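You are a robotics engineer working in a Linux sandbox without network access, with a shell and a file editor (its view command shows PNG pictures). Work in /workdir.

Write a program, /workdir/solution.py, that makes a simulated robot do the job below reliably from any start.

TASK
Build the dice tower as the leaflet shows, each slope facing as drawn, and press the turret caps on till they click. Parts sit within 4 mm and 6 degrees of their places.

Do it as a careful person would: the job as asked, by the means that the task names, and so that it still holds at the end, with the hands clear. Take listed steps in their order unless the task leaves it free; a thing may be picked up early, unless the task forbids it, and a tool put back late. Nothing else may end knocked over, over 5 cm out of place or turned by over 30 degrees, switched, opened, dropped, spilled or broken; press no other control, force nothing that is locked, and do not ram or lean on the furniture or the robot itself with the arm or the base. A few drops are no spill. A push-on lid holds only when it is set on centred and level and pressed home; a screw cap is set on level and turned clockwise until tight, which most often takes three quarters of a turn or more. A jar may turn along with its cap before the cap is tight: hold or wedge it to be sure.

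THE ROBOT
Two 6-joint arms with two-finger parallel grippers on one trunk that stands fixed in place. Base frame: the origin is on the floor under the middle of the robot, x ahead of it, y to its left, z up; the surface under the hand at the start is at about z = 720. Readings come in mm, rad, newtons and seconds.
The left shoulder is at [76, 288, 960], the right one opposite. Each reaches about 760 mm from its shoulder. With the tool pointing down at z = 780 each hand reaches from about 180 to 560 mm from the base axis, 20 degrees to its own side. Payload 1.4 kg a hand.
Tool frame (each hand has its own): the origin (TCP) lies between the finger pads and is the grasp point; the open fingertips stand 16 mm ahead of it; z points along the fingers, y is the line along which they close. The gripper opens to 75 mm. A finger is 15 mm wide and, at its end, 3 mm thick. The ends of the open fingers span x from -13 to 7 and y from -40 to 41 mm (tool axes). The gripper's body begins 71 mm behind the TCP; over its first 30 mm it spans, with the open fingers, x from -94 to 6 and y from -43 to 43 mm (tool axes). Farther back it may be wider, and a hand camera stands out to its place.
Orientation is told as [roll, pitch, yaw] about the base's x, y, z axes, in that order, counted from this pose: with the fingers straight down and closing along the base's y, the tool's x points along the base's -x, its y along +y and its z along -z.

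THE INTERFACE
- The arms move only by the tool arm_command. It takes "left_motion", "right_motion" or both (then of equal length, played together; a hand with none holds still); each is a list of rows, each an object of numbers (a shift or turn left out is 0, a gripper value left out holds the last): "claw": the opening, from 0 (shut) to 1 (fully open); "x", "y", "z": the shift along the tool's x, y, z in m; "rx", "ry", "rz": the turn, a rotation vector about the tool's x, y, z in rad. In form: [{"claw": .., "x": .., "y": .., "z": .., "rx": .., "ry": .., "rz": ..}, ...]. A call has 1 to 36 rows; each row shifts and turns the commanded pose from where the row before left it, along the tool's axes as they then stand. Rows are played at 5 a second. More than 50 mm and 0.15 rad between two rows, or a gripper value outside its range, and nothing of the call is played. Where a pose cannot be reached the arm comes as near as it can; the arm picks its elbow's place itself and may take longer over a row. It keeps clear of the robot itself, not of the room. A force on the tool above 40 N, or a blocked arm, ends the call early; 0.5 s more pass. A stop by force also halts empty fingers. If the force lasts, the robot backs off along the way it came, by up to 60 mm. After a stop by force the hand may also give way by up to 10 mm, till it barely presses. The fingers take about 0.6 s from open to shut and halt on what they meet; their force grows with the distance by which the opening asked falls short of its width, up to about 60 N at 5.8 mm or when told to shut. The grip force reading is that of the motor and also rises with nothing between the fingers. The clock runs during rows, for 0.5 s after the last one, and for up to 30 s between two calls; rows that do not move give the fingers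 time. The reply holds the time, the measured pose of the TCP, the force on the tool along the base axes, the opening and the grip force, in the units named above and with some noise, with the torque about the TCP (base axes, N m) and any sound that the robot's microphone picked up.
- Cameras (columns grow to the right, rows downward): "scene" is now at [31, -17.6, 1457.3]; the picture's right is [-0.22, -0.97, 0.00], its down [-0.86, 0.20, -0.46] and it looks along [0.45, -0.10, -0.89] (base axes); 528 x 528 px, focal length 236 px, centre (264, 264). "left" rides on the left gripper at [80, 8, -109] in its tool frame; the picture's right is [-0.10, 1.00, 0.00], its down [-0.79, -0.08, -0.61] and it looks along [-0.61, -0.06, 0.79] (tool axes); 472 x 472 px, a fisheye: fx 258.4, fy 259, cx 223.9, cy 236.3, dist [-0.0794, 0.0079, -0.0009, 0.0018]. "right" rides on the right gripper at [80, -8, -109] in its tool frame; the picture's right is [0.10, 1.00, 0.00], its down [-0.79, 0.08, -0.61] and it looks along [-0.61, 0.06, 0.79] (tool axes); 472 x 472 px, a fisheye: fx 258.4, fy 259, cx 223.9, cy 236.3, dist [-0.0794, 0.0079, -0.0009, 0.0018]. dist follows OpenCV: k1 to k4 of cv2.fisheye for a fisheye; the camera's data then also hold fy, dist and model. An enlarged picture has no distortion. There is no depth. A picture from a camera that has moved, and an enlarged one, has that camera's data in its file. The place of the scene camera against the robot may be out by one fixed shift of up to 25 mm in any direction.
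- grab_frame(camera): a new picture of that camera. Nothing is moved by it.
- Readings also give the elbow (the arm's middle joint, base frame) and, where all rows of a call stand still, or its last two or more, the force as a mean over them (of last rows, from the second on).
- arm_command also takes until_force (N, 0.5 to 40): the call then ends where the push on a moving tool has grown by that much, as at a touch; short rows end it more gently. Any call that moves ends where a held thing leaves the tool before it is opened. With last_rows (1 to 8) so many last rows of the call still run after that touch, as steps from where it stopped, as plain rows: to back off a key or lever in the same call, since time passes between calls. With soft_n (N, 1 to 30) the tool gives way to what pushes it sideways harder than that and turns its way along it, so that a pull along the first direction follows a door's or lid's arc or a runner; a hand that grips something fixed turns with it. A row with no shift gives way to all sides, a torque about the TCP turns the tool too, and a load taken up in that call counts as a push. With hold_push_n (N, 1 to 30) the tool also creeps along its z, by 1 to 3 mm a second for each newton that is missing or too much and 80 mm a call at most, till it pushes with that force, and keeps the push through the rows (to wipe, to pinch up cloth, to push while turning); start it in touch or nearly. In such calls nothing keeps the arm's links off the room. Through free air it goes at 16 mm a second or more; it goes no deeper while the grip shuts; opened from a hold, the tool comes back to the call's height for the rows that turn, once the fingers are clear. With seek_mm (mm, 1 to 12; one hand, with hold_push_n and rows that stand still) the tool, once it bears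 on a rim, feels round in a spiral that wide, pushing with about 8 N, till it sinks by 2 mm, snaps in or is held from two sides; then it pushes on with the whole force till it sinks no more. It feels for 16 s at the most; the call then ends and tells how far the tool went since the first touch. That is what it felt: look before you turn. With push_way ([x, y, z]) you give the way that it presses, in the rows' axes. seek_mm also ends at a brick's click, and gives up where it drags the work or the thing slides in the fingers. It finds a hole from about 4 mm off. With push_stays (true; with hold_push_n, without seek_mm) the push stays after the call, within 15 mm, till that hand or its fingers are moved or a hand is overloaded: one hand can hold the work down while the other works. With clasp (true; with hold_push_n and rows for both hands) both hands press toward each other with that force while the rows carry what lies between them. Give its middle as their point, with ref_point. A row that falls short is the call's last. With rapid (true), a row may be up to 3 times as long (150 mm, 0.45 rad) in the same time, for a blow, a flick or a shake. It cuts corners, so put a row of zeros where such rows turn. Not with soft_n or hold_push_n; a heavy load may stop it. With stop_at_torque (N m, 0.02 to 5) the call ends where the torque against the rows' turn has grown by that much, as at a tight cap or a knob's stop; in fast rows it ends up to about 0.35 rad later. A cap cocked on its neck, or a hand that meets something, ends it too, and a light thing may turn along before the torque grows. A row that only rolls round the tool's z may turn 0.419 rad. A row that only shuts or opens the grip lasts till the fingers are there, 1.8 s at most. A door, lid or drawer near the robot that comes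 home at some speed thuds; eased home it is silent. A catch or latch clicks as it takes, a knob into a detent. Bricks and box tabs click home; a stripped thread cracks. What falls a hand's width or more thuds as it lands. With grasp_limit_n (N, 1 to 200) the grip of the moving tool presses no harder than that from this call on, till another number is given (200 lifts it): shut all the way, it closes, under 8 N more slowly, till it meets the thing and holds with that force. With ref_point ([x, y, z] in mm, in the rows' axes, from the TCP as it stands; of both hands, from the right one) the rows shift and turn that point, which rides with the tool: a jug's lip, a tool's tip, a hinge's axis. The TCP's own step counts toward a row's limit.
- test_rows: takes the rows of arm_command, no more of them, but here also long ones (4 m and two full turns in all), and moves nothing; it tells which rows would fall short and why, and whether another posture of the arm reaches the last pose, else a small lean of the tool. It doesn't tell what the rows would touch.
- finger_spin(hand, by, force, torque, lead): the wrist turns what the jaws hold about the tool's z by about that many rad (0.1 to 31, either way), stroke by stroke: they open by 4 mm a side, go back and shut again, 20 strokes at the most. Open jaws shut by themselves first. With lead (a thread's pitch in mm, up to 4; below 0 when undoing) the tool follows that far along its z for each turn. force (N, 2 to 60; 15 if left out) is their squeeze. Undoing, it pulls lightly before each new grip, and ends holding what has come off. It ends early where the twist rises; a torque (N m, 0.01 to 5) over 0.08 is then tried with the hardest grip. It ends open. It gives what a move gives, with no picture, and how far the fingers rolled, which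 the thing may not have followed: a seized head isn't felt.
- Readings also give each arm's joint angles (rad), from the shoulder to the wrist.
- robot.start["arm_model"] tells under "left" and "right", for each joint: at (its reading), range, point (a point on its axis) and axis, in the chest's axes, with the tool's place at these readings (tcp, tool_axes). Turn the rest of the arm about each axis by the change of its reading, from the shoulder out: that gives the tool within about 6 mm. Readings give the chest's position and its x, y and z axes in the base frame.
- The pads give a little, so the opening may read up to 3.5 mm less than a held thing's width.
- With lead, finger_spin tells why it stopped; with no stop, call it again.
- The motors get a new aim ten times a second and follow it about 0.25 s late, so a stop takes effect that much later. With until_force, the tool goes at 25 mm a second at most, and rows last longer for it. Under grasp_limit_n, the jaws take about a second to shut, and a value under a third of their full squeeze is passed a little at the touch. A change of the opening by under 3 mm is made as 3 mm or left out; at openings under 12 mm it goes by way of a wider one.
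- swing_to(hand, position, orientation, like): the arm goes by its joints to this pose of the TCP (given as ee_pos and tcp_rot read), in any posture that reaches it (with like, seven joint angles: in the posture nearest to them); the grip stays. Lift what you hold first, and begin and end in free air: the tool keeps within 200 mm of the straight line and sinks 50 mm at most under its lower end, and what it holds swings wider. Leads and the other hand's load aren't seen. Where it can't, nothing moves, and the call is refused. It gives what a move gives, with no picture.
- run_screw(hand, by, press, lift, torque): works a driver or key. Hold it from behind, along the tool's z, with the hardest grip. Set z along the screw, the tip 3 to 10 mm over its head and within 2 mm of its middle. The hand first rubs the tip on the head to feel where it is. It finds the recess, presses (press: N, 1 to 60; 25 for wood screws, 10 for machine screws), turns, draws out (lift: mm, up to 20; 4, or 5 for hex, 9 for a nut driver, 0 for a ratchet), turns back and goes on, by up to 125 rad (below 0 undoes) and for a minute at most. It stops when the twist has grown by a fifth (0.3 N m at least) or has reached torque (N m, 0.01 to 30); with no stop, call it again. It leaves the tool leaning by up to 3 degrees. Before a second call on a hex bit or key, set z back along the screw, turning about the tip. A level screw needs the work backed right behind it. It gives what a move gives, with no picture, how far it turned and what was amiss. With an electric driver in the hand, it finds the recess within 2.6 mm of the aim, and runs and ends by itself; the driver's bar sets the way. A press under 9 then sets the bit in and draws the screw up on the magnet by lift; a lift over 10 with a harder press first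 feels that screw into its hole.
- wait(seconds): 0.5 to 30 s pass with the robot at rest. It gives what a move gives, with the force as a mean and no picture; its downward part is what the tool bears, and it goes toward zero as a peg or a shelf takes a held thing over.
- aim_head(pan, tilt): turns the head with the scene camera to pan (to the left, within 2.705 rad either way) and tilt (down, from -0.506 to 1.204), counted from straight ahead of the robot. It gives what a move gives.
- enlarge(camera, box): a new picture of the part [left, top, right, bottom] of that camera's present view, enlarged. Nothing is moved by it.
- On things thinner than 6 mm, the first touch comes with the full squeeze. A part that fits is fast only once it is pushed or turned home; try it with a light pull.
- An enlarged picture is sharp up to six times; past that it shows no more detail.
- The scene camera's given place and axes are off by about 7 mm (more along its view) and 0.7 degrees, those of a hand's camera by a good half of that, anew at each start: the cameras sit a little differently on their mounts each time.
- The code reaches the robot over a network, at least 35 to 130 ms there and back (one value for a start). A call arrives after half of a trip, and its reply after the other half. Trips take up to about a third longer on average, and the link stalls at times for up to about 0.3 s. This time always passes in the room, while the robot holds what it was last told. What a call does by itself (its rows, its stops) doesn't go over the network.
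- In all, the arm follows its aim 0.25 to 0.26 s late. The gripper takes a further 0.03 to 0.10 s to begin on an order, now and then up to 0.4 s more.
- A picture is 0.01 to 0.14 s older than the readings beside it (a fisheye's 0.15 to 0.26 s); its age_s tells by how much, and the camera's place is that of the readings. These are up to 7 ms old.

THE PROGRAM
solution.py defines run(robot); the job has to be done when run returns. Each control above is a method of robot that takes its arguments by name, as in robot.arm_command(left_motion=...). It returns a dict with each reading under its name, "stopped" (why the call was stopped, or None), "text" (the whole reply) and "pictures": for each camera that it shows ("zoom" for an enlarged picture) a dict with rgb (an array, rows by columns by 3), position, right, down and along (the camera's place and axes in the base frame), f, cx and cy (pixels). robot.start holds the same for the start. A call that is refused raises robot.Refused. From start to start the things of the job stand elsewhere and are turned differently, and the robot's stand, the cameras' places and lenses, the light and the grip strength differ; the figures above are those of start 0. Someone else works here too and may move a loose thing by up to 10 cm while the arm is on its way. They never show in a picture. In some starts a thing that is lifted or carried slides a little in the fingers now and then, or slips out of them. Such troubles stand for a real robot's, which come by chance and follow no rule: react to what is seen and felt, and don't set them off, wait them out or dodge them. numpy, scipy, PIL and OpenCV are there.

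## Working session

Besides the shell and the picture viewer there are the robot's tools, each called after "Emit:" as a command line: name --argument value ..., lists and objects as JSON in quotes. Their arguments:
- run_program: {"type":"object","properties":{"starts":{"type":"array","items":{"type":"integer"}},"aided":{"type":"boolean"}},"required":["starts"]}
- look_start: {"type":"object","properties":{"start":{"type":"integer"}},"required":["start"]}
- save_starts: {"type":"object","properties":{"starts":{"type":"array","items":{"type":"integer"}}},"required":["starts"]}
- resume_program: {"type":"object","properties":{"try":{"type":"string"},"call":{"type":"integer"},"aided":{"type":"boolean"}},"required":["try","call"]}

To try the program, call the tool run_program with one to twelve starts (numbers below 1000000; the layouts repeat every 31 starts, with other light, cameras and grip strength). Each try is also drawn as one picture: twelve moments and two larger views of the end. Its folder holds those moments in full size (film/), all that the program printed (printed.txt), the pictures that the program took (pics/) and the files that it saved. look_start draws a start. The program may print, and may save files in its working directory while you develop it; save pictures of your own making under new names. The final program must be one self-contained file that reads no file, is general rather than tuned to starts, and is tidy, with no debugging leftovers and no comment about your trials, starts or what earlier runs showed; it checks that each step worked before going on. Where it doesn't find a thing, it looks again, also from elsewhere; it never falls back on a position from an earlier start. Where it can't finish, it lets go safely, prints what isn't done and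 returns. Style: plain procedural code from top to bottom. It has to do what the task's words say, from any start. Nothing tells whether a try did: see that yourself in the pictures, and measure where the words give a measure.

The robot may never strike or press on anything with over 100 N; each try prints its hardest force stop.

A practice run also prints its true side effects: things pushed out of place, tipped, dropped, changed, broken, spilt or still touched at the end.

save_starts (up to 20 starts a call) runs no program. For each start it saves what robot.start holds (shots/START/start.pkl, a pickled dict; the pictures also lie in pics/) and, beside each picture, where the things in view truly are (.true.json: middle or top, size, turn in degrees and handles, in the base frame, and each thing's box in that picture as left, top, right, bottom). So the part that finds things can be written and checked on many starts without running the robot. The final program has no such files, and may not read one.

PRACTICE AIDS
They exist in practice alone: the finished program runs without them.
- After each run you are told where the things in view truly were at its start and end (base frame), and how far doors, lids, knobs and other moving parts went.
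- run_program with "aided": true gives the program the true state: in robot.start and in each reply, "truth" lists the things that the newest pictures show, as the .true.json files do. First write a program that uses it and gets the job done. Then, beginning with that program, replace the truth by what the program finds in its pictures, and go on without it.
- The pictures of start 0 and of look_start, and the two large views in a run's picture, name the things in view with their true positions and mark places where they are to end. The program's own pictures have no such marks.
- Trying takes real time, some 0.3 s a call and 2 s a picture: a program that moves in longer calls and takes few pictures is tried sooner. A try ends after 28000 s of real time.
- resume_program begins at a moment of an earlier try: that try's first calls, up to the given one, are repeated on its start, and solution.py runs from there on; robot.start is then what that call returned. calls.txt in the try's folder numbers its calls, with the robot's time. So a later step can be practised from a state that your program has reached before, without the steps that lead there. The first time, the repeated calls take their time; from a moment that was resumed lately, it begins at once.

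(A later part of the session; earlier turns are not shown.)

```bash
cd /workdir && cat src/9c_build.py; grep -n "truth\|pickle\|open(\|imwrite\|environ\|DEV\|debug" solution.py
```

```text
# ---------------------------------------------------------------- building a part in

def post_watch(arm, step):
    """Brings the other hand to where its camera sees best how the held part meets its seat."""
    part, edges = arm.held, KINDS[step.kind].model.edges
    seat = same_turn(part.kind, the_base().pose @ step.seat, part.pose)
    hovering, lower = lifted(seat, step.entries[-1] + 4), edges[edges[:, 2] < 30]
    tools = np.array([hovering, seat]) @ inverse(arm.grip)
    marks = moved(hovering, lower[::len(lower) // 30 + 1])
    marks = np.vstack([marks, marks[::2] * (1, 1, 0) + (hovering[2, 3] - 3) * UP])
    postures = [joints for joints in joints_for(arm, tools) if leeway(arm, joints) > -0.1]
    watch(other(arm), part, marks, moved(tools[0], arm.mount[:3, 3]), postures)


def look_at_work(arm, part, point):
    """Fits a part and the tower together, in the pictures of all three cameras.

    Gives the views and how well the part fits.
    """
    base, parts, radius = the_base(), built_in(), max(KINDS[part.kind].model.radius + 15, 80)
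    views = [hand_view(arm, point, radius), hand_view(other(arm), point, radius, 2.5, 0.5), head_view(point, 130, 2.5, 0.3)]
    stand = hinge(base.pose, point, 2.0, 0.5)
    tower = [body(KINDS["base"].model, stand)] + [
        body(KINDS[thing.kind].model, stand + hinge(thing.seat, thing.seat[:3, 3], 0.3, 0.4)) for thing in parts]
    work = body(KINDS[part.kind].model, hinge(part.pose, middle_of(part), *grip_doubts(part, 2.0, 2.0, 0.1), part.pose))
    screens = screens_besides(base, part, *parts)
    for view, loose in zip(views, (stand[0], views[1].chain[0], views[2].chain[0])):
        search([view], tower, loose, screens + [work], 2000)
    search(views, [work], work.chain[0], screens + tower)
    fit(views, tower + [work], screens, (4, 3, 2, 2))
    if np.average([item.agree for item in tower], weights=[item.count + 1 for item in tower]) < 0.45:
        raise Trouble("the tower is not where it was")
    for thing, fitted in zip(parts, tower[1:]):
        if fitted.agree > 0.55:
            thing.seat = chained(fitted.chain[2:])
        elif fitted.count > 200 and fitted.agree < 0.25:
            thing.step, thing.sure = None, False
            raise Trouble(f"the {thing.kind} has left its place")
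    set_pose(base, chained(stand))
    part.pose = untwisted(part.kind, chained(work.chain), part.pose)
    for view in views:
        view.chain = [link(chained(view.chain))]
    return views, work.agree


def entry_pose(step, part, height):
    """The pose for a part at a height over its seat, allowing for how the posts that guide it lean."""
    nominal = np.array([(x, y, 167.0) for x, y in step.guides])
    lean = np.eye(4)
    if len(nominal):
        tops = np.array([moved(post.seat, (0, 0, 159)) for post in all_of("post")])
        tops = tops[length(tops - nominal[:, None]).argmin(1)]
        a, b = ((points - points.mean(0)) @ (1, 1j, 0) for points in (nominal, tops))
        lean = shift(*tops.mean(0)[:2]) @ turn(Z, np.angle(np.vdot(a, b) + 1)) @ shift(*-nominal.mean(0)[:2])
    return same_turn(part.kind, the_base().pose @ lean @ lifted(step.seat, height), part.pose)


def height_over(step, part, points=((0, 0, 0),)):
    """How far the highest of some points of a part, by default the middle of its foot, is over its seat."""
    return moved(inverse(the_base().pose) @ part.pose, points)[:, 2].max() - step.seat[2, 3]


def hover_at(arm, step, entry, within):
    """Lines the held part up just over an entry, such that turning the shoulder alone leads it in.

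    Tells how fast that lowers it.
    """
    part = arm.held
    for attempt in range(6):
        views, quality = look_at_work(arm, part, entry_pose(step, part, entry)[:3, 3])
        if quality < 0.45:
            raise Trouble(f"the {part.kind} is not in the fingers as it was")
        if attempt == 0:
            allow_for_sliding(views, part)
        arm.grip = inverse(hand_pose(arm)) @ part.pose
        pose = entry_pose(step, part, entry + step.tip * step.weights[5]) @ turn(Y, step.tip)
        joints, foot = joints_for(arm, pose @ inverse(arm.grip)), arm.grip[:3, 3]
        if leeway(arm, joints) < -0.01:
            raise Trouble(f"the {arm.name} arm cannot hold the {part.kind} over its place")
        sink = jacobian(arm, joints, foot)[:3, 1]
        goal, slant = tool_pose(arm, joints + SHOULDER * 3.5 / sink[2]), np.eye(6)
        slant[:2, 2] = -sink[:2] / sink[2]
        weights = step.weights[:, None] * np.kron(np.eye(2), pose[:3, :3].T) @ slant
        if length(error_from(arm, goal, foot, weights)) < within * (1.2 + 0.15 * attempt):
            break
        far = length(moved(goal, foot) - part.pose[:3, 3]) > 12
        if far:
            glide(arm, lifted(goal, 2), 10)
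        if line_up(arm, goal, foot, weights, max(within, 1.3 * far)) > 6:
            raise Trouble(f"something keeps the {part.kind} from its place")
    return sink[2]


def push_on(arm, force, point):
    """Pushes with a force from where the tool is."""
    follow(arm, [joints_now(arm)], beyond=strain(arm, joints_now(arm), np.array(force, float), point), free=False)


def jiggle(arm, step, down, aside, tip=0.0):
    """Bears down on the held part while pushing it in circles round its place and twisting it to and fro."""
    part, angles = arm.held, np.arange(1, 17) * np.pi / 8
    pose = entry_pose(step, part, height_over(step, part)) @ turn(Y, tip)
    joints = joints_near(arm, pose @ inverse(arm.grip), joints_now(arm))
    across = np.c_[np.cos(2 * angles), np.sin(2 * angles)] * step.weights[:2] @ pose[:2, :2].T
    wrenches = np.r_[aside * np.c_[across, np.zeros((16, 3)), 72 * np.sin(angles)], np.zeros((1, 6))] - down * np.eye(6)[2]
    loose = joints - arm.offsets + np.where(SHOULDER, arm.trail[1], arm.trail.mean(0)) + load_strain(arm, joints)
    send(arm, loose + wrenches @ jacobian(arm, joints, arm.grip[:3, 3]) / STIFFNESS)


def enter(arm, step, entry, within):
    """Lines the held part up, dips it into an entry and feels for the opening if need be. Tells if it is in."""
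    part, corners = arm.held, KINDS[step.kind].model.corners
    sink = hover_at(arm, step, entry, within)
    depth = height_over(step, part) - entry + 5.5
    follow(arm, joints_now(arm) - np.outer(eased(3), SHOULDER) * depth / sink, free=False)
    for aside in (1.2, 1.7, 2.2, 2.7, None):
        if length((inverse(entry_pose(step, part, 0)) @ part.pose)[:2, 3] * step.weights[:2]) > 5:
            break
        if height_over(step, part, corners[corners[:, 2] == 0]) < entry - 2:
            return True
        if aside:
            jiggle(arm, step, 2.0, aside, step.tip)
    return False


def lower_to(arm, step, height):
    """Slides the held part down to a height over its seat, and eases it on where it sticks. Tells if it got there.

    A panel weaves from side to side, so that a post that it has tipped outward drops back over its edge.
    """
    part, stalls = arm.held, 0
    weave = 0.03 * (step.kind in PANELS and height == 0)
    while height_over(step, part) > height + (3 if height else 2 + 1.2 * min(stalls, 2)):
        if stalls == (2 if weave else 4):
            return False
        before, weave = height_over(step, part), -weave
        landing = height == 0 and before < 14
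        next_height = -3 if landing else max(before - (22 if weave else 30), height or 7)
        goal = entry_pose(step, part, next_height) @ shift(0, weave * next_height) @ inverse(arm.grip)
        glide(arm, goal, 2.5 if landing else 7, free=False)
        if before - height_over(step, part) < max(0.3 * (before - next_height), 1):
            stalls += 1
            jiggle(arm, step, 1 + 2 * stalls, 1.4 + 0.5 * stalls)
    return True


def press_cap(arm, step, clicks):
    """Presses harder and harder till there is a further click."""
    for force in (6, 11, 16, 21, 26, 31):
        if world.clicks == clicks:
            push_on(arm, (0, 0, -force), arm.grip[:3, 3])
    return world.clicks > clicks or height_over(step, arm.held) < 1.5


def slide_in(arm, step):
    """Leads the held part through its entries and down to its seat. Tells if it got there."""
    clicks, last = world.clicks, 4 if step.kind == "cap" else 0
    for entry, then in zip(step.entries, [height + 8 for height in step.entries[1:]] + [last]):
        if not (enter(arm, step, entry, step.within if then == last else 1.3) and lower_to(arm, step, then)):
            return False
    if step.kind == "cap":
        return press_cap(arm, step, clicks)
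    push_on(arm, (0, 0, -6), arm.grip[:3, 3])
    return True


def join_watch(arm, part):
    """Brings a hand's camera to look at a part from another side than the other hand's does."""
    watch(arm, part, marks_on(part), (hand_pose(other(arm)) @ other(arm).mount)[:3, 3], [joints_now(other(arm))])


def check_seat(arm, part, step):
    """Looks whether a loose part sits in its place, if need be again from elsewhere; if so, notes it as built in."""
    seat = same_turn(part.kind, step.seat, inverse(the_base().pose) @ part.pose)
    for again in (False, True):
        if again:
            join_watch(arm, part)
        views, quality = look_at_work(arm, part, middle_of(part))
        seated = body(KINDS[part.kind].model, hinge(the_base().pose @ seat, middle_of(part), 0.4, 0.4))
        fit(views, [seated], screens_besides(part), (3, 2, 2))
        if seated.agree > quality - 0.02:
            part.pose, quality = chained(seated.chain), seated.agree
        if quality > 0.55 and near(part.kind, the_base().pose @ seat, part.pose, 3, 4.5):
            part.step, part.seat = step, inverse(the_base().pose) @ part.pose
            return True
    return False


def build_in(arm, place, tool):
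    part, step = arm.held, place.step
    travel_to(arm, shift(*place.aside, place.rise) @ tool)
    check_grip(arm)
    post_watch(arm, step)
    for _ in range(4):
        if slide_in(arm, step):
            break
        glide(arm, lifted(hand_pose(arm), step.entries[0] + 14 - height_over(step, part)), 8, free=False)
    else:
        raise Trouble(f"the {part.kind} does not go into its place")
    part.rise = place.rise
    let_go(arm, min(place.rise, 153 - step.seat[2, 3] if step.kind in ("ramp", "chute") else 70) + 10)
    if not check_seat(arm, part, step):
        raise Trouble(f"the {part.kind} does not sit right")
```

Emit:
run_program --starts '[112,113,114,115,116,117,118,119,120,121]'

```text
start 112: the program ran to its end; ended at 2109 s after 1122 calls; force stops 0; side effects: none; picture: runs/052_start112/film.png
truly, at the start (base frame, mm): dice tower base middle [547.0, -152.0, 792.0], turned 47.0 degrees; dice ramp middle [377.0, 65.0, 750.0], turned -84.0 degrees; dice chute middle [348.0, -80.0, 742.0], turned -9.0 degrees; dice chute middle [369.0, 147.0, 750.0], turned -84.0 degrees; corner post middle [355.0, -371.0, 813.0], turned -96.0 degrees; corner post middle [349.0, -426.0, 813.0], turned -96.0 degrees; corner post middle [344.0, -481.0, 813.0], turned -96.0 degrees; corner post middle [338.0, -536.0, 813.0], turned -96.0 degrees; wall panel middle [534.0, -390.0, 794.0], turned -6.0 degrees; wall panel middle [523.0, -499.0, 794.0], turned -6.0 degrees; gate panel middle [517.0, -554.0, 794.0], turned -6.0 degrees; window panel middle [528.0, -444.0, 794.0], turned -6.0 degrees; tower crown middle [526.0, 98.0, 741.0], turned -166.0 degrees; end fence middle [416.0, -418.0, 745.0], turned -96.0 degrees; turret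 cap middle [437.0, 312.0, 728.0], turned 89.0 degrees; turret cap middle [475.0, 184.0, 739.0], turned -91.0 degrees
truly, at the end (base frame, mm): dice tower base middle [447.0, -100.0, 792.0], turned -12.0 degrees; dice ramp middle [386.0, -87.0, 765.0], turned -12.0 degrees; dice chute middle [387.0, -87.0, 853.0], turned -13.0 degrees; dice chute middle [387.0, -87.0, 809.0], turned 168.0 degrees; corner post middle [440.0, -52.0, 813.0], turned -12.0 degrees; corner post middle [352.0, -33.0, 813.0], turned -12.0 degrees; corner post middle [421.0, -140.0, 813.0], turned -102.0 degrees; corner post middle [333.0, -121.0, 813.0], turned 78.0 degrees; wall panel middle [397.0, -43.0, 809.0], turned -12.0 degrees; wall panel middle [343.0, -77.0, 809.0], turned 78.0 degrees; gate panel middle [430.0, -96.0, 809.0], turned 78.0 degrees; window panel middle [378.0, -131.0, 809.0], turned -12.0 degrees; tower crown middle [387.0, -87.0, 891.0], turned 168.0 degrees; end fence middle [557.0, -123.0, 745.0], turned 78.0 degrees; turret cap middle [333.0, -121.0, 904.0], turned -146.0 degrees; turret cap middle [440.0, -52.0, 904.0], turned 149.0 degrees
Trying again: the right arm did not get there (stopped in row 8 (right hand): the held thing left the tool; the commanded pose is now the measured one).
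The tower is built.

start 113: the program ran to its end; ended at 1911 s after 1060 calls; force stops 0; side effects: none; picture: runs/052_start113/film.png
truly, at the start (base frame, mm): dice tower base middle [517.0, -134.0, 792.0], turned -101.0 degrees; dice ramp middle [368.0, -107.0, 742.0], turned 19.0 degrees; dice chute middle [412.0, 389.0, 742.0], turned 131.0 degrees; dice chute middle [262.0, 134.0, 747.0], turned -120.0 degrees; corner post middle [340.0, -341.0, 813.0], turned -110.0 degrees; corner post middle [321.0, -393.0, 813.0], turned -110.0 degrees; corner post middle [302.0, -444.0, 813.0], turned -110.0 degrees; corner post middle [283.0, -496.0, 813.0], turned -110.0 degrees; wall panel middle [509.0, -404.0, 794.0], turned -20.0 degrees; wall panel middle [471.0, -507.0, 794.0], turned -20.0 degrees; gate panel middle [451.0, -558.0, 794.0], turned -20.0 degrees; window panel middle [490.0, -455.0, 794.0], turned -20.0 degrees; tower crown middle [485.0, 126.0, 741.0], turned -13.0 degrees; end fence middle [387.0, -401.0, 745.0], turned -110.0 degrees; turret cap middle [273.0, 392.0, 731.0], turned 124.0 degrees; turret cap middle [443.0, 228.0, 743.0], turned -92.0 degrees
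truly, at the end (base frame, mm): dice tower base middle [423.0, -90.0, 792.0], turned -13.0 degrees; dice ramp middle [363.0, -75.0, 765.0], turned -13.0 degrees; dice chute middle [363.0, -76.0, 853.0], turned -14.0 degrees; dice chute middle [363.0, -76.0, 809.0], turned 166.0 degrees; corner post middle [417.0, -42.0, 813.0], turned -13.0 degrees; corner post middle [330.0, -21.0, 813.0], turned -13.0 degrees; corner post middle [309.0, -109.0, 813.0], turned 77.0 degrees; wall panel middle [374.0, -32.0, 809.0], turned -13.0 degrees; wall panel middle [320.0, -65.0, 809.0], turned 76.0 degrees; gate panel middle [407.0, -86.0, 809.0], turned 76.0 degrees; window panel middle [352.0, -119.0, 809.0], turned -14.0 degrees; tower crown middle [363.0, -76.0, 891.0], turned -103.0 degrees; end fence middle [533.0, -115.0, 745.0], turned -103.0 degrees; turret cap middle [309.0, -109.0, 904.0], turned 95.0 degrees; turret cap middle [417.0, -42.0, 904.0], turned -137.0 degrees; turret cap middle [330.0, -21.0, 904.0], turned 101.0 degrees
Trying again: the cap is not where it was.
The tower is built.

start 114: the program ran to its end; ended at 2017 s after 1194 calls; force stops 0; side effects: none; picture: runs/052_start114/film.png
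truly, at the start (base frame, mm): dice tower base middle [612.0, -100.0, 792.0], turned 19.0 degrees; dice ramp middle [413.0, -46.0, 742.0], turned 96.0 degrees; dice chute middle [508.0, 448.0, 742.0], turned 44.0 degrees; dice chute middle [449.0, 306.0, 750.0], turned -152.0 degrees; corner post middle [400.0, -294.0, 813.0], turned -87.0 degrees; corner post middle [403.0, -349.0, 813.0], turned -87.0 degrees; corner post middle [406.0, -404.0, 813.0], turned -87.0 degrees; corner post middle [409.0, -459.0, 813.0], turned -87.0 degrees; wall panel middle [580.0, -284.0, 794.0], turned 3.0 degrees; wall panel middle [586.0, -394.0, 794.0], turned 3.0 degrees; gate panel middle [589.0, -449.0, 794.0], turned 3.0 degrees; window panel middle [583.0, -339.0, 794.0], turned 3.0 degrees; tower crown middle [565.0, 154.0, 741.0], turned -55.0 degrees; end fence middle [467.0, -331.0, 745.0], turned -87.0 degrees; turret cap middle [405.0, 447.0, 731.0], turned 13.0 degrees; turret cap middle [522.0, 280.0, 743.0], turned -91.0 degrees
truly, at the end (base frame, mm): dice tower base middle [479.0, -117.0, 792.0], turned -21.0 degrees; dice ramp middle [420.0, -94.0, 765.0], turned -21.0 degrees; dice chute middle [421.0, -95.0, 853.0], turned -21.0 degrees; dice chute middle [421.0, -94.0, 809.0], turned 158.0 degrees; corner post middle [479.0, -69.0, 813.0], turned -21.0 degrees; corner post middle [395.0, -36.0, 813.0], turned -21.0 degrees; corner post middle [362.0, -120.0, 813.0], turned -21.0 degrees; wall panel middle [437.0, -52.0, 809.0], turned -22.0 degrees; wall panel middle [379.0, -78.0, 809.0], turned 69.0 degrees; gate panel middle [463.0, -111.0, 809.0], turned 69.0 degrees; window panel middle [405.0, -136.0, 809.0], turned -21.0 degrees; tower crown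 middle [421.0, -94.0, 891.0], turned -111.0 degrees; end fence middle [584.0, -157.0, 745.0], turned -111.0 degrees; turret cap middle [362.0, -121.0, 904.0], turned 116.0 degrees; turret cap middle [480.0, -69.0, 904.0], turned 8.0 degrees; turret cap middle [395.0, -36.0, 904.0], turned 117.0 degrees
The tower is built.

start 115: the program ran to its end; ended at 1796 s after 981 calls; force stops 0; side effects: none; picture: runs/052_start115/film.png
truly, at the start (base frame, mm): dice tower base middle [560.0, 5.0, 792.0], turned 34.0 degrees; dice ramp middle [399.0, 198.0, 748.0], turned 12.0 degrees; dice chute middle [428.0, 435.0, 750.0], turned 178.0 degrees; dice chute middle [584.0, 319.0, 750.0], turned -65.0 degrees; corner post middle [338.0, -192.0, 813.0], turned -87.0 degrees; corner post middle [341.0, -247.0, 813.0], turned -87.0 degrees; corner post middle [343.0, -302.0, 813.0], turned -87.0 degrees; corner post middle [346.0, -357.0, 813.0], turned -87.0 degrees; wall panel middle [518.0, -184.0, 794.0], turned 3.0 degrees; wall panel middle [523.0, -294.0, 794.0], turned 3.0 degrees; gate panel middle [526.0, -349.0, 794.0], turned 3.0 degrees; window panel middle [521.0, -239.0, 794.0], turned 3.0 degrees; tower crown middle [476.0, 560.0, 733.0], turned 94.0 degrees; end fence middle [405.0, -229.0, 745.0], turned -87.0 degrees; turret cap middle [319.0, 113.0, 731.0], turned -173.0 degrees; turret cap middle [458.0, 290.0, 739.0], turned -176.0 degrees
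truly, at the end (base frame, mm): dice tower base middle [422.0, -48.0, 792.0], turned -7.0 degrees; dice ramp middle [361.0, -41.0, 765.0], turned -7.0 degrees; dice chute middle [361.0, -41.0, 853.0], turned -8.0 degrees; dice chute middle [360.0, -40.0, 809.0], turned 173.0 degrees; corner post middle [411.0, -1.0, 813.0], turned -7.0 degrees; corner post middle [321.0, 10.0, 813.0], turned -7.0 degrees; corner post middle [400.0, -90.0, 813.0], turned -97.0 degrees; corner post middle [310.0, -79.0, 813.0], turned 83.0 degrees; wall panel middle [366.0, 4.0, 809.0], turned -7.0 degrees; wall panel middle [316.0, -34.0, 809.0], turned 83.0 degrees; gate panel middle [405.0, -46.0, 809.0], turned 83.0 degrees; window panel middle [355.0, -85.0, 809.0], turned -6.0 degrees; tower crown middle [361.0, -41.0, 891.0], turned -7.0 degrees; end fence middle [534.0, -61.0, 745.0], turned -97.0 degrees; turret cap middle [310.0, -79.0, 904.0], turned 6.0 degrees; turret cap middle [411.0, -1.0, 904.0], turned -148.0 degrees
The tower is built.

start 116: the program ran to its end; ended at 2013 s after 1152 calls; force stops 0; side effects: none; picture: runs/052_start116/film.png
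truly, at the start (base frame, mm): dice tower base middle [546.0, -73.0, 792.0], turned -171.0 degrees; dice ramp middle [323.0, 356.0, 750.0], turned 134.0 degrees; dice chute middle [329.0, 36.0, 742.0], turned 163.0 degrees; dice chute middle [335.0, -122.0, 742.0], turned -155.0 degrees; corner post middle [340.0, -311.0, 813.0], turned -87.0 degrees; corner post middle [343.0, -366.0, 813.0], turned -87.0 degrees; corner post middle [346.0, -421.0, 813.0], turned -87.0 degrees; corner post middle [349.0, -476.0, 813.0], turned -87.0 degrees; wall panel middle [519.0, -301.0, 794.0], turned 3.0 degrees; wall panel middle [526.0, -411.0, 794.0], turned 3.0 degrees; gate panel middle [529.0, -466.0, 794.0], turned 3.0 degrees; window panel middle [523.0, -356.0, 794.0], turned 3.0 degrees; tower crown middle [504.0, 130.0, 741.0], turned -116.0 degrees; end fence middle [407.0, -347.0, 745.0], turned -87.0 degrees; turret cap middle [753.0, 403.0, 731.0], turned 89.0 degrees; turret cap middle [444.0, 277.0, 743.0], turned -87.0 degrees
truly, at the end (base frame, mm): dice tower base middle [436.0, -133.0, 792.0], turned -14.0 degrees; dice ramp middle [376.0, -118.0, 765.0], turned -14.0 degrees; dice chute middle [376.0, -118.0, 809.0], turned 165.0 degrees; dice chute middle [376.0, -118.0, 853.0], turned -14.0 degrees; corner post middle [343.0, -63.0, 813.0], turned -14.0 degrees; corner post middle [409.0, -172.0, 813.0], turned -104.0 degrees; corner post middle [321.0, -151.0, 813.0], turned 76.0 degrees; wall panel middle [387.0, -74.0, 809.0], turned -14.0 degrees; wall panel middle [333.0, -106.0, 809.0], turned 76.0 degrees; gate panel middle [420.0, -128.0, 809.0], turned 76.0 degrees; window panel middle [365.0, -161.0, 809.0], turned -14.0 degrees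; tower crown middle [375.0, -117.0, 891.0], turned -104.0 degrees; end fence middle [544.0, -160.0, 745.0], turned 76.0 degrees; turret cap middle [321.0, -151.0, 904.0], turned -57.0 degrees; turret cap middle [343.0, -63.0, 904.0], turned -132.0 degrees; turret cap middle [430.0, -85.0, 904.0], turned 122.0 degrees
The tower is built.

start 117: the program ran to its end; ended at 2479 s after 1326 calls; force stops 0; side effects: none; picture: runs/052_start117/film.png
truly, at the start (base frame, mm): dice tower base middle [554.0, -61.0, 792.0], turned 14.0 degrees; dice ramp middle [334.0, -96.0, 742.0], turned 79.0 degrees; dice chute middle [473.0, 89.0, 742.0], turned -178.0 degrees; dice chute middle [374.0, 93.0, 742.0], turned 112.0 degrees; corner post middle [375.0, -218.0, 813.0], turned -104.0 degrees; corner post middle [362.0, -271.0, 813.0], turned -104.0 degrees; corner post middle [349.0, -325.0, 813.0], turned -104.0 degrees; corner post middle [336.0, -378.0, 813.0], turned -104.0 degrees; wall panel middle [550.0, -261.0, 794.0], turned -14.0 degrees; wall panel middle [524.0, -368.0, 794.0], turned -14.0 degrees; gate panel middle [511.0, -421.0, 794.0], turned -14.0 degrees; window panel middle [537.0, -314.0, 794.0], turned -14.0 degrees; tower crown middle [497.0, 228.0, 741.0], turned -92.0 degrees; end fence middle [429.0, -272.0, 745.0], turned -104.0 degrees; turret cap middle [466.0, 465.0, 731.0], turned 141.0 degrees; turret cap middle [433.0, 338.0, 739.0], turned 62.0 degrees
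truly, at the end (base frame, mm): dice tower base middle [438.0, -104.0, 792.0], turned -12.0 degrees; dice ramp middle [378.0, -91.0, 765.0], turned -12.0 degrees; dice chute middle [377.0, -92.0, 853.0], turned -13.0 degrees; dice chute middle [377.0, -91.0, 809.0], turned 167.0 degrees; corner post middle [431.0, -56.0, 813.0], turned -13.0 degrees; corner post middle [343.0, -38.0, 813.0], turned -13.0 degrees; corner post middle [412.0, -145.0, 813.0], turned 169.0 degrees; corner post middle [324.0, -126.0, 813.0], turned -12.0 degrees; wall panel middle [387.0, -47.0, 809.0], turned -13.0 degrees; wall panel middle [334.0, -81.0, 809.0], turned 78.0 degrees; gate panel middle [421.0, -101.0, 809.0], turned 78.0 degrees; window panel middle [368.0, -136.0, 809.0], turned -12.0 degrees; tower crown middle [377.0, -91.0, 891.0], turned -102.0 degrees; end fence middle [548.0, -127.0, 745.0], turned -102.0 degrees; turret cap middle [324.0, -126.0, 904.0], turned 167.0 degrees; turret cap middle [343.0, -38.0, 904.0], turned 178.0 degrees
Trying again: the wall is not in the fingers as it was.
The tower is built.

start 118: the program ran to its end; ended at 2110 s after 1147 calls; force stops 0; side effects: none; picture: runs/052_start118/film.png
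truly, at the start (base frame, mm): dice tower base middle [609.0, -147.0, 792.0], turned 24.0 degrees; dice ramp middle [387.0, -94.0, 742.0], turned -4.0 degrees; dice chute middle [576.0, 360.0, 746.0], turned 45.0 degrees; dice chute middle [681.0, 324.0, 746.0], turned 96.0 degrees; corner post middle [401.0, -336.0, 813.0], turned -90.0 degrees; corner post middle [401.0, -391.0, 813.0], turned -90.0 degrees; corner post middle [401.0, -446.0, 813.0], turned -90.0 degrees; corner post middle [401.0, -501.0, 813.0], turned -90.0 degrees; wall panel middle [581.0, -336.0, 794.0], turned 0.0 degrees; wall panel middle [581.0, -446.0, 794.0], turned 0.0 degrees; gate panel middle [581.0, -501.0, 794.0], turned 0.0 degrees; window panel middle [581.0, -391.0, 794.0], turned 0.0 degrees; tower crown middle [403.0, 129.0, 741.0], turned -78.0 degrees; end fence middle [466.0, -376.0, 745.0], turned -90.0 degrees; turret cap middle [430.0, -14.0, 731.0], turned -180.0 degrees; turret cap middle [493.0, 255.0, 739.0], turned 60.0 degrees
truly, at the end (base frame, mm): dice tower base middle [477.0, -169.0, 792.0], turned -20.0 degrees; dice ramp middle [420.0, -147.0, 765.0], turned -20.0 degrees; dice chute middle [419.0, -147.0, 809.0], turned 159.0 degrees; dice chute middle [419.0, -148.0, 853.0], turned -20.0 degrees; corner post middle [477.0, -121.0, 813.0], turned -21.0 degrees; corner post middle [392.0, -90.0, 813.0], turned -20.0 degrees; corner post middle [446.0, -205.0, 813.0], turned -110.0 degrees; corner post middle [361.0, -174.0, 813.0], turned -21.0 degrees; wall panel middle [434.0, -105.0, 809.0], turned -20.0 degrees; wall panel middle [377.0, -132.0, 809.0], turned 70.0 degrees; gate panel middle [461.0, -163.0, 809.0], turned 69.0 degrees; window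 panel middle [403.0, -190.0, 809.0], turned -20.0 degrees; tower crown middle [419.0, -147.0, 891.0], turned -110.0 degrees; end fence middle [583.0, -207.0, 745.0], turned -110.0 degrees; turret cap middle [477.0, -120.0, 904.0], turned -1.0 degrees; turret cap middle [392.0, -90.0, 904.0], turned -157.0 degrees
Trying again: the right arm did not get there (stopped in row 7 (right hand): the held thing left the tool; the commanded pose is now the measured one).
The tower is built.

start 119: the program ran to its end; ended at 1996 s after 1086 calls; force stops 0; side effects: none; picture: runs/052_start119/film.png
truly, at the start (base frame, mm): dice tower base middle [500.0, -8.0, 792.0], turned -144.0 degrees; dice ramp middle [300.0, 110.0, 742.0], turned 31.0 degrees; dice chute middle [294.0, 490.0, 747.0], turned -33.0 degrees; dice chute middle [674.0, 408.0, 742.0], turned -94.0 degrees; corner post middle [305.0, -190.0, 813.0], turned -90.0 degrees; corner post middle [305.0, -245.0, 813.0], turned -90.0 degrees; corner post middle [305.0, -300.0, 813.0], turned -90.0 degrees; corner post middle [305.0, -355.0, 813.0], turned -90.0 degrees; wall panel middle [485.0, -190.0, 794.0], turned 0.0 degrees; wall panel middle [485.0, -300.0, 794.0], turned 0.0 degrees; gate panel middle [485.0, -355.0, 794.0], turned 0.0 degrees; window panel middle [485.0, -245.0, 794.0], turned 0.0 degrees; tower crown middle [415.0, 243.0, 741.0], turned -179.0 degrees; end fence middle [370.0, -230.0, 745.0], turned -90.0 degrees; turret cap middle [348.0, 344.0, 739.0], turned 65.0 degrees; turret cap middle [425.0, 387.0, 743.0], turned -90.0 degrees
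truly, at the end (base frame, mm): dice tower base middle [390.0, -54.0, 792.0], turned -5.0 degrees; dice ramp middle [328.0, -49.0, 765.0], turned -5.0 degrees; dice chute middle [328.0, -50.0, 853.0], turned -6.0 degrees; dice chute middle [328.0, -50.0, 809.0], turned 177.0 degrees; corner post middle [376.0, -8.0, 813.0], turned -4.0 degrees; corner post middle [286.0, 0.0, 813.0], turned -4.0 degrees; corner post middle [369.0, -98.0, 813.0], turned -94.0 degrees; corner post middle [279.0, -90.0, 813.0], turned 85.0 degrees; wall panel middle [332.0, -4.0, 809.0], turned -4.0 degrees; wall panel middle [283.0, -45.0, 809.0], turned 85.0 degrees; gate panel middle [373.0, -53.0, 809.0], turned 85.0 degrees; window panel middle [325.0, -94.0, 809.0], turned -5.0 degrees; tower crown middle [327.0, -49.0, 891.0], turned 176.0 degrees; end fence middle [502.0, -62.0, 745.0], turned -95.0 degrees; turret cap middle [279.0, -90.0, 904.0], turned 134.0 degrees; turret cap middle [376.0, -8.0, 904.0], turned -134.0 degrees
Trying again: the left arm did not get there (stopped in row 7 (left hand): the held thing left the tool; the commanded pose is now the measured one).
Trying again: the left arm did not get there (stopped in row 7 (left hand): the held thing left the tool; the commanded pose is now the measured one).
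Trying again: the left arm did not get there (stopped in row 23 (left hand): the held thing left the tool; the commanded pose is now the measured one).
The tower is built.

start 120: the program ran to its end; ended at 2091 s after 1137 calls; force stops 0; side effects: none; picture: runs/052_start120/film.png
truly, at the start (base frame, mm): dice tower base middle [531.0, 21.0, 792.0], turned -89.0 degrees; dice ramp middle [342.0, 489.0, 742.0], turned 99.0 degrees; dice chute middle [339.0, 181.0, 750.0], turned 156.0 degrees; dice chute middle [554.0, 228.0, 747.0], turned 83.0 degrees; corner post middle [311.0, -239.0, 813.0], turned -100.0 degrees; corner post middle [301.0, -293.0, 813.0], turned -100.0 degrees; corner post middle [292.0, -347.0, 813.0], turned -100.0 degrees; corner post middle [283.0, -402.0, 813.0], turned -100.0 degrees; wall panel middle [488.0, -269.0, 794.0], turned -10.0 degrees; wall panel middle [470.0, -377.0, 794.0], turned -10.0 degrees; gate panel middle [461.0, -431.0, 794.0], turned -10.0 degrees; window panel middle [479.0, -323.0, 794.0], turned -10.0 degrees; tower crown middle [580.0, 353.0, 738.0], turned 173.0 degrees; end fence middle [368.0, -289.0, 745.0], turned -100.0 degrees; turret cap middle [398.0, 21.0, 731.0], turned -85.0 degrees; turret cap middle [364.0, 330.0, 739.0], turned 68.0 degrees
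truly, at the end (base frame, mm): dice tower base middle [433.0, -121.0, 792.0], turned -12.0 degrees; dice ramp middle [373.0, -107.0, 765.0], turned -13.0 degrees; dice chute middle [373.0, -107.0, 809.0], turned 167.0 degrees; dice chute middle [373.0, -108.0, 853.0], turned -12.0 degrees; corner post middle [426.0, -73.0, 813.0], turned -13.0 degrees; corner post middle [338.0, -54.0, 813.0], turned -12.0 degrees; corner post middle [407.0, -161.0, 813.0], turned -102.0 degrees; corner post middle [319.0, -142.0, 813.0], turned 78.0 degrees; wall panel middle [382.0, -64.0, 809.0], turned -12.0 degrees; wall panel middle [329.0, -98.0, 809.0], turned 78.0 degrees; gate panel middle [416.0, -118.0, 809.0], turned 78.0 degrees; window panel middle [363.0, -151.0, 809.0], turned -12.0 degrees; tower crown middle [372.0, -108.0, 891.0], turned 78.0 degrees; end fence middle [543.0, -144.0, 745.0], turned -102.0 degrees; turret cap middle [407.0, -161.0, 904.0], turned 174.0 degrees; turret cap middle [338.0, -54.0, 904.0], turned 140.0 degrees
solution.py:495: RuntimeWarning: overflow encountered in multiply
  view.far[k] = np.minimum(cv2.distanceTransform(free, cv2.DIST_L2, 3) * 4, 255)
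Trying again: the cap is not where it was.
The tower is built.

start 121: the program ran to its end; ended at 34 s after 58 calls; force stops 0; side effects: none; picture: runs/052_start121/film.png
truly, at the start (base frame, mm): dice tower base middle [584.0, 1.0, 792.0], turned -87.0 degrees; dice ramp middle [336.0, 72.0, 742.0], turned -61.0 degrees; dice chute middle [438.0, 30.0, 742.0], turned -97.0 degrees; dice chute middle [377.0, 283.0, 750.0], turned 101.0 degrees; corner post middle [352.0, -233.0, 813.0], turned -90.0 degrees; corner post middle [352.0, -288.0, 813.0], turned -90.0 degrees; corner post middle [352.0, -343.0, 813.0], turned -90.0 degrees; corner post middle [352.0, -398.0, 813.0], turned -90.0 degrees; wall panel middle [532.0, -232.0, 794.0], turned 0.0 degrees; wall panel middle [532.0, -342.0, 794.0], turned 0.0 degrees; gate panel middle [532.0, -397.0, 794.0], turned 0.0 degrees; window panel middle [532.0, -287.0, 794.0], turned 0.0 degrees; tower crown middle [554.0, 238.0, 741.0], turned 7.0 degrees; end fence middle [417.0, -273.0, 745.0], turned -90.0 degrees; turret cap middle [295.0, 212.0, 731.0], turned 149.0 degrees; turret cap middle [463.0, 347.0, 739.0], turned -69.0 degrees
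truly, at the end (base frame, mm): dice tower base middle [584.0, 1.0, 792.0], turned -87.0 degrees; dice ramp middle [336.0, 72.0, 742.0], turned -61.0 degrees; dice chute middle [438.0, 30.0, 742.0], turned -97.0 degrees; dice chute middle [377.0, 283.0, 750.0], turned 101.0 degrees; corner post middle [352.0, -233.0, 813.0], turned -90.0 degrees; corner post middle [352.0, -288.0, 813.0], turned -90.0 degrees; corner post middle [352.0, -343.0, 813.0], turned -90.0 degrees; corner post middle [352.0, -398.0, 813.0], turned -90.0 degrees; wall panel middle [532.0, -232.0, 794.0], turned 0.0 degrees; wall panel middle [532.0, -342.0, 794.0], turned 0.0 degrees; gate panel middle [532.0, -397.0, 794.0], turned 0.0 degrees; window panel middle [532.0, -287.0, 794.0], turned 0.0 degrees; tower crown middle [554.0, 238.0, 741.0], turned 7.0 degrees; end fence middle [417.0, -273.0, 745.0], turned -90.0 degrees; turret cap middle [295.0, 212.0, 731.0], turned 149.0 degrees; turret cap middle [463.0, 347.0, 739.0], turned -69.0 degrees
Trying again: the base and the rack are not to be seen.
Trying again: the base and the rack are not to be seen.
Trying again: the base and the rack are not to be seen.
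Trying again: the base and the rack are not to be seen.
Trying again: the base and the rack are not to be seen.
Trying again: the base and the rack are not to be seen.
Stopped: the parts are not to be seen.
Not built in: ramp, chute, chute, post, post, post, post, wall, wall, window, gate, crown, cap, cap, cap, cap, fence.
```

```bash
cd /workdir && cp solution.py /tmp/solution_052.py && cp -r src /tmp/src_052 && ls runs/052_start121/pics | head -30; head -24 runs/052_start121/calls.txt | cut -c1-150; grep -n "def overview" -A28 src/*.py; grep -n "def edge_distances" -B22 -A22 src/2_vision.py
```

```text
000_left.json
000_left.png
000_right.json
000_right.png
000_scene.json
000_scene.png
009_scene.json
009_scene.png
010_zoom.json
010_zoom.png
011_zoom.json
011_zoom.png
012_zoom.json
012_zoom.png
013_zoom.json
013_zoom.png
014_zoom.json
014_zoom.png
015_zoom.json
015_zoom.png
018_scene.json
018_scene.png
019_zoom.json
019_zoom.png
020_zoom.json
020_zoom.png
021_zoom.json
021_zoom.png
022_zoom.json
022_zoom.png
1 2.0 s swing_to
2 2.7 s swing_to
3 6.5 s arm_command
4 10.1 s arm_command
5 11.2 s aim_head
6 12.2 s wait
7 12.3 s grab_frame
8 12.4 s enlarge
9 12.4 s enlarge
10 12.5 s enlarge
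11 12.6 s enlarge
12 12.6 s enlarge
13 12.7 s enlarge
14 15.5 s aim_head
15 16.6 s wait
16 16.6 s grab_frame
17 16.7 s enlarge
18 16.8 s enlarge
19 16.8 s enlarge
20 16.9 s enlarge
21 17.0 s enlarge
22 17.0 s enlarge
23 19.7 s aim_head
24 20.8 s wait
src/6_look.py:28:def overview():
src/6_look.py-29-    """The whole table in one picture, put together from six enlarged ones."""
src/6_look.py-30-    places = [np.array([x, y, TABLE + 20]) for x in (330, 640) for y in (400, 0, -400)]
src/6_look.py-31-    tiles = [enlarged("scene", world.head, place, 0.31 * length(place - world.head[:3, 3])) for place in places]
src/6_look.py-32-    corners = np.array([(-tile["cx"], -tile["cy"]) for tile in tiles])
src/6_look.py-33-    first = corners.min(0)
src/6_look.py-34-    width, height = (corners.max(0) - first + len(tiles[0]["rgb"])).astype(int)
src/6_look.py-35-    rgb = np.zeros((height, width, 3), np.uint8)
src/6_look.py-36-    for tile, corner in zip(tiles, corners):
src/6_look.py-37-        scale = tiles[0]["f"] / tile["f"]
src/6_look.py-38-        place = np.c_[np.eye(2) * scale, (corner + 0.5) * scale - 0.5 - first]
src/6_look.py-39-        cv2.warpAffine(tile["rgb"], place, (int(width), int(height)), rgb, cv2.INTER_CUBIC, cv2.BORDER_TRANSPARENT)
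src/6_look.py-40-    return as_view(dict(rgb=rgb, f=tiles[0]["f"], cx=-first[0], cy=-first[1]), [link(world.head)])
src/6_look.py-41-
src/6_look.py-42-
src/6_look.py-43-# ---------------------------------------------------------------- calibration
src/6_look.py-44-
src/6_look.py-45-def find_mount(arm):
src/6_look.py-46-    """Finds where the camera sits on the hand, from its picture of the open fingers."""
src/6_look.py-47-    pose = hand_pose(arm)
src/6_look.py-48-    picture = enlarged(arm.name, pose @ arm.mount, moved(pose, (0, 0, -15)), 75)
src/6_look.py-49-    view = as_view(picture, [link(arm.mount, (3, 3, 7), 0.3)])
src/6_look.py-50-    fingers = as_screens(finger_things(np.eye(4), arm.gap))
src/6_look.py-51-    search([view], fingers, view.chain[0], count=6000)
src/6_look.py-52-    fit([view], fingers, reaches=(3, 3, 2, 2))
src/6_look.py-53-    arm.mount = chained(view.chain)
src/6_look.py-54-
src/6_look.py-55-
src/6_look.py-56-def sight_base(arm, base, doubt):
131-                    for depth, part in enumerate(chain):
132-                        if id(part) in column:
133-                            frame = chained(chain[:depth + 1])
134-                            local, at = gain @ frame[:3, :3], column[id(part)]
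135-                            rows[:, at:at + 6] += sign * np.c_[local, np.cross(moved(inverse(frame), places), local)]
136-                found.append((rows, *nearest_edge(view, u, normal, reach), np.full(len(i), k), length(gain)))
137-        if not found:
138-            return
139-        rows, miss, strength, owner, scale = map(np.concatenate, zip(*found))
140-        used = np.concatenate([to_step(before @ part.pose) for before, part in zip(first, links)])
141-        change = np.zeros(len(prior))
142-        for width in (0.6, 0.35, 0.25):
143-            weight = np.clip((strength - 0.015) / 0.08, 0, 1) / (1 + ((miss - rows @ change) / (width * reach)) ** 2) ** 2
144-            change = np.linalg.solve(rows.T @ (rows * weight[:, None]) + np.diag(prior), rows.T @ (weight * miss) - prior * used)
145-        for part in links:
146-            part.pose = part.pose @ from_step(change[column[id(part)]:][:6])
147-    good = (np.abs(miss - rows @ change) < np.maximum(0.9, 0.12 * scale)) & (strength > 0.03)
148-    for k, thing in enumerate(bodies):
149-        thing.count = (owner == k).sum()
150-        thing.agree = good[owner == k].sum() / max(thing.count, 1)
151-
152-
153:def edge_distances(view):
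154-    """For each of eight directions, how far (in quarter pixels) every pixel is from an edge that runs that way."""
155-    if view.far is None:
156-        level = cv2.GaussianBlur(np.log(view.light + 20), (0, 0), 0.7)
157-        gx, gy = cv2.Sobel(level, cv2.CV_32F, 1, 0), cv2.Sobel(level, cv2.CV_32F, 0, 1)
158-        xx, xy, yy = (np.einsum("ijk,ijk->ij", a, b) for a, b in ((gx, gx), (gx, gy), (gy, gy)))
159-        way, size = 0.5 * np.arctan2(2 * xy, xx - yy), 125 * np.sqrt(xx + yy)
160-        edge = cv2.Canny((size * np.cos(way)).astype(np.int16), (size * np.sin(way)).astype(np.int16), 25, 45, L2gradient=True)
161-        rows, columns = np.nonzero(edge)
162-        view.far = np.empty((8, *edge.shape), np.uint8)
163-        for k in range(8):
164-            alike, free = np.cos(2 * way[rows, columns] - k * np.pi / 4) > 0.8, np.ones_like(edge)
165-            free[rows[alike], columns[alike]] = 0
166-            view.far[k] = np.minimum(cv2.distanceTransform(free, cv2.DIST_L2, 3) * 4, 255)
167-    return view.far
168-
169-
170-def direction_number(normal):
171-    return np.round(np.arctan2(normal[..., 1], normal[..., 0]) * 8 / np.pi).astype(int) % 8
172-
173-
174-def edge_worth(width):
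175-    return (1 / (1 + (np.arange(256) / 4 / width) ** 2)).astype(np.float32)
```

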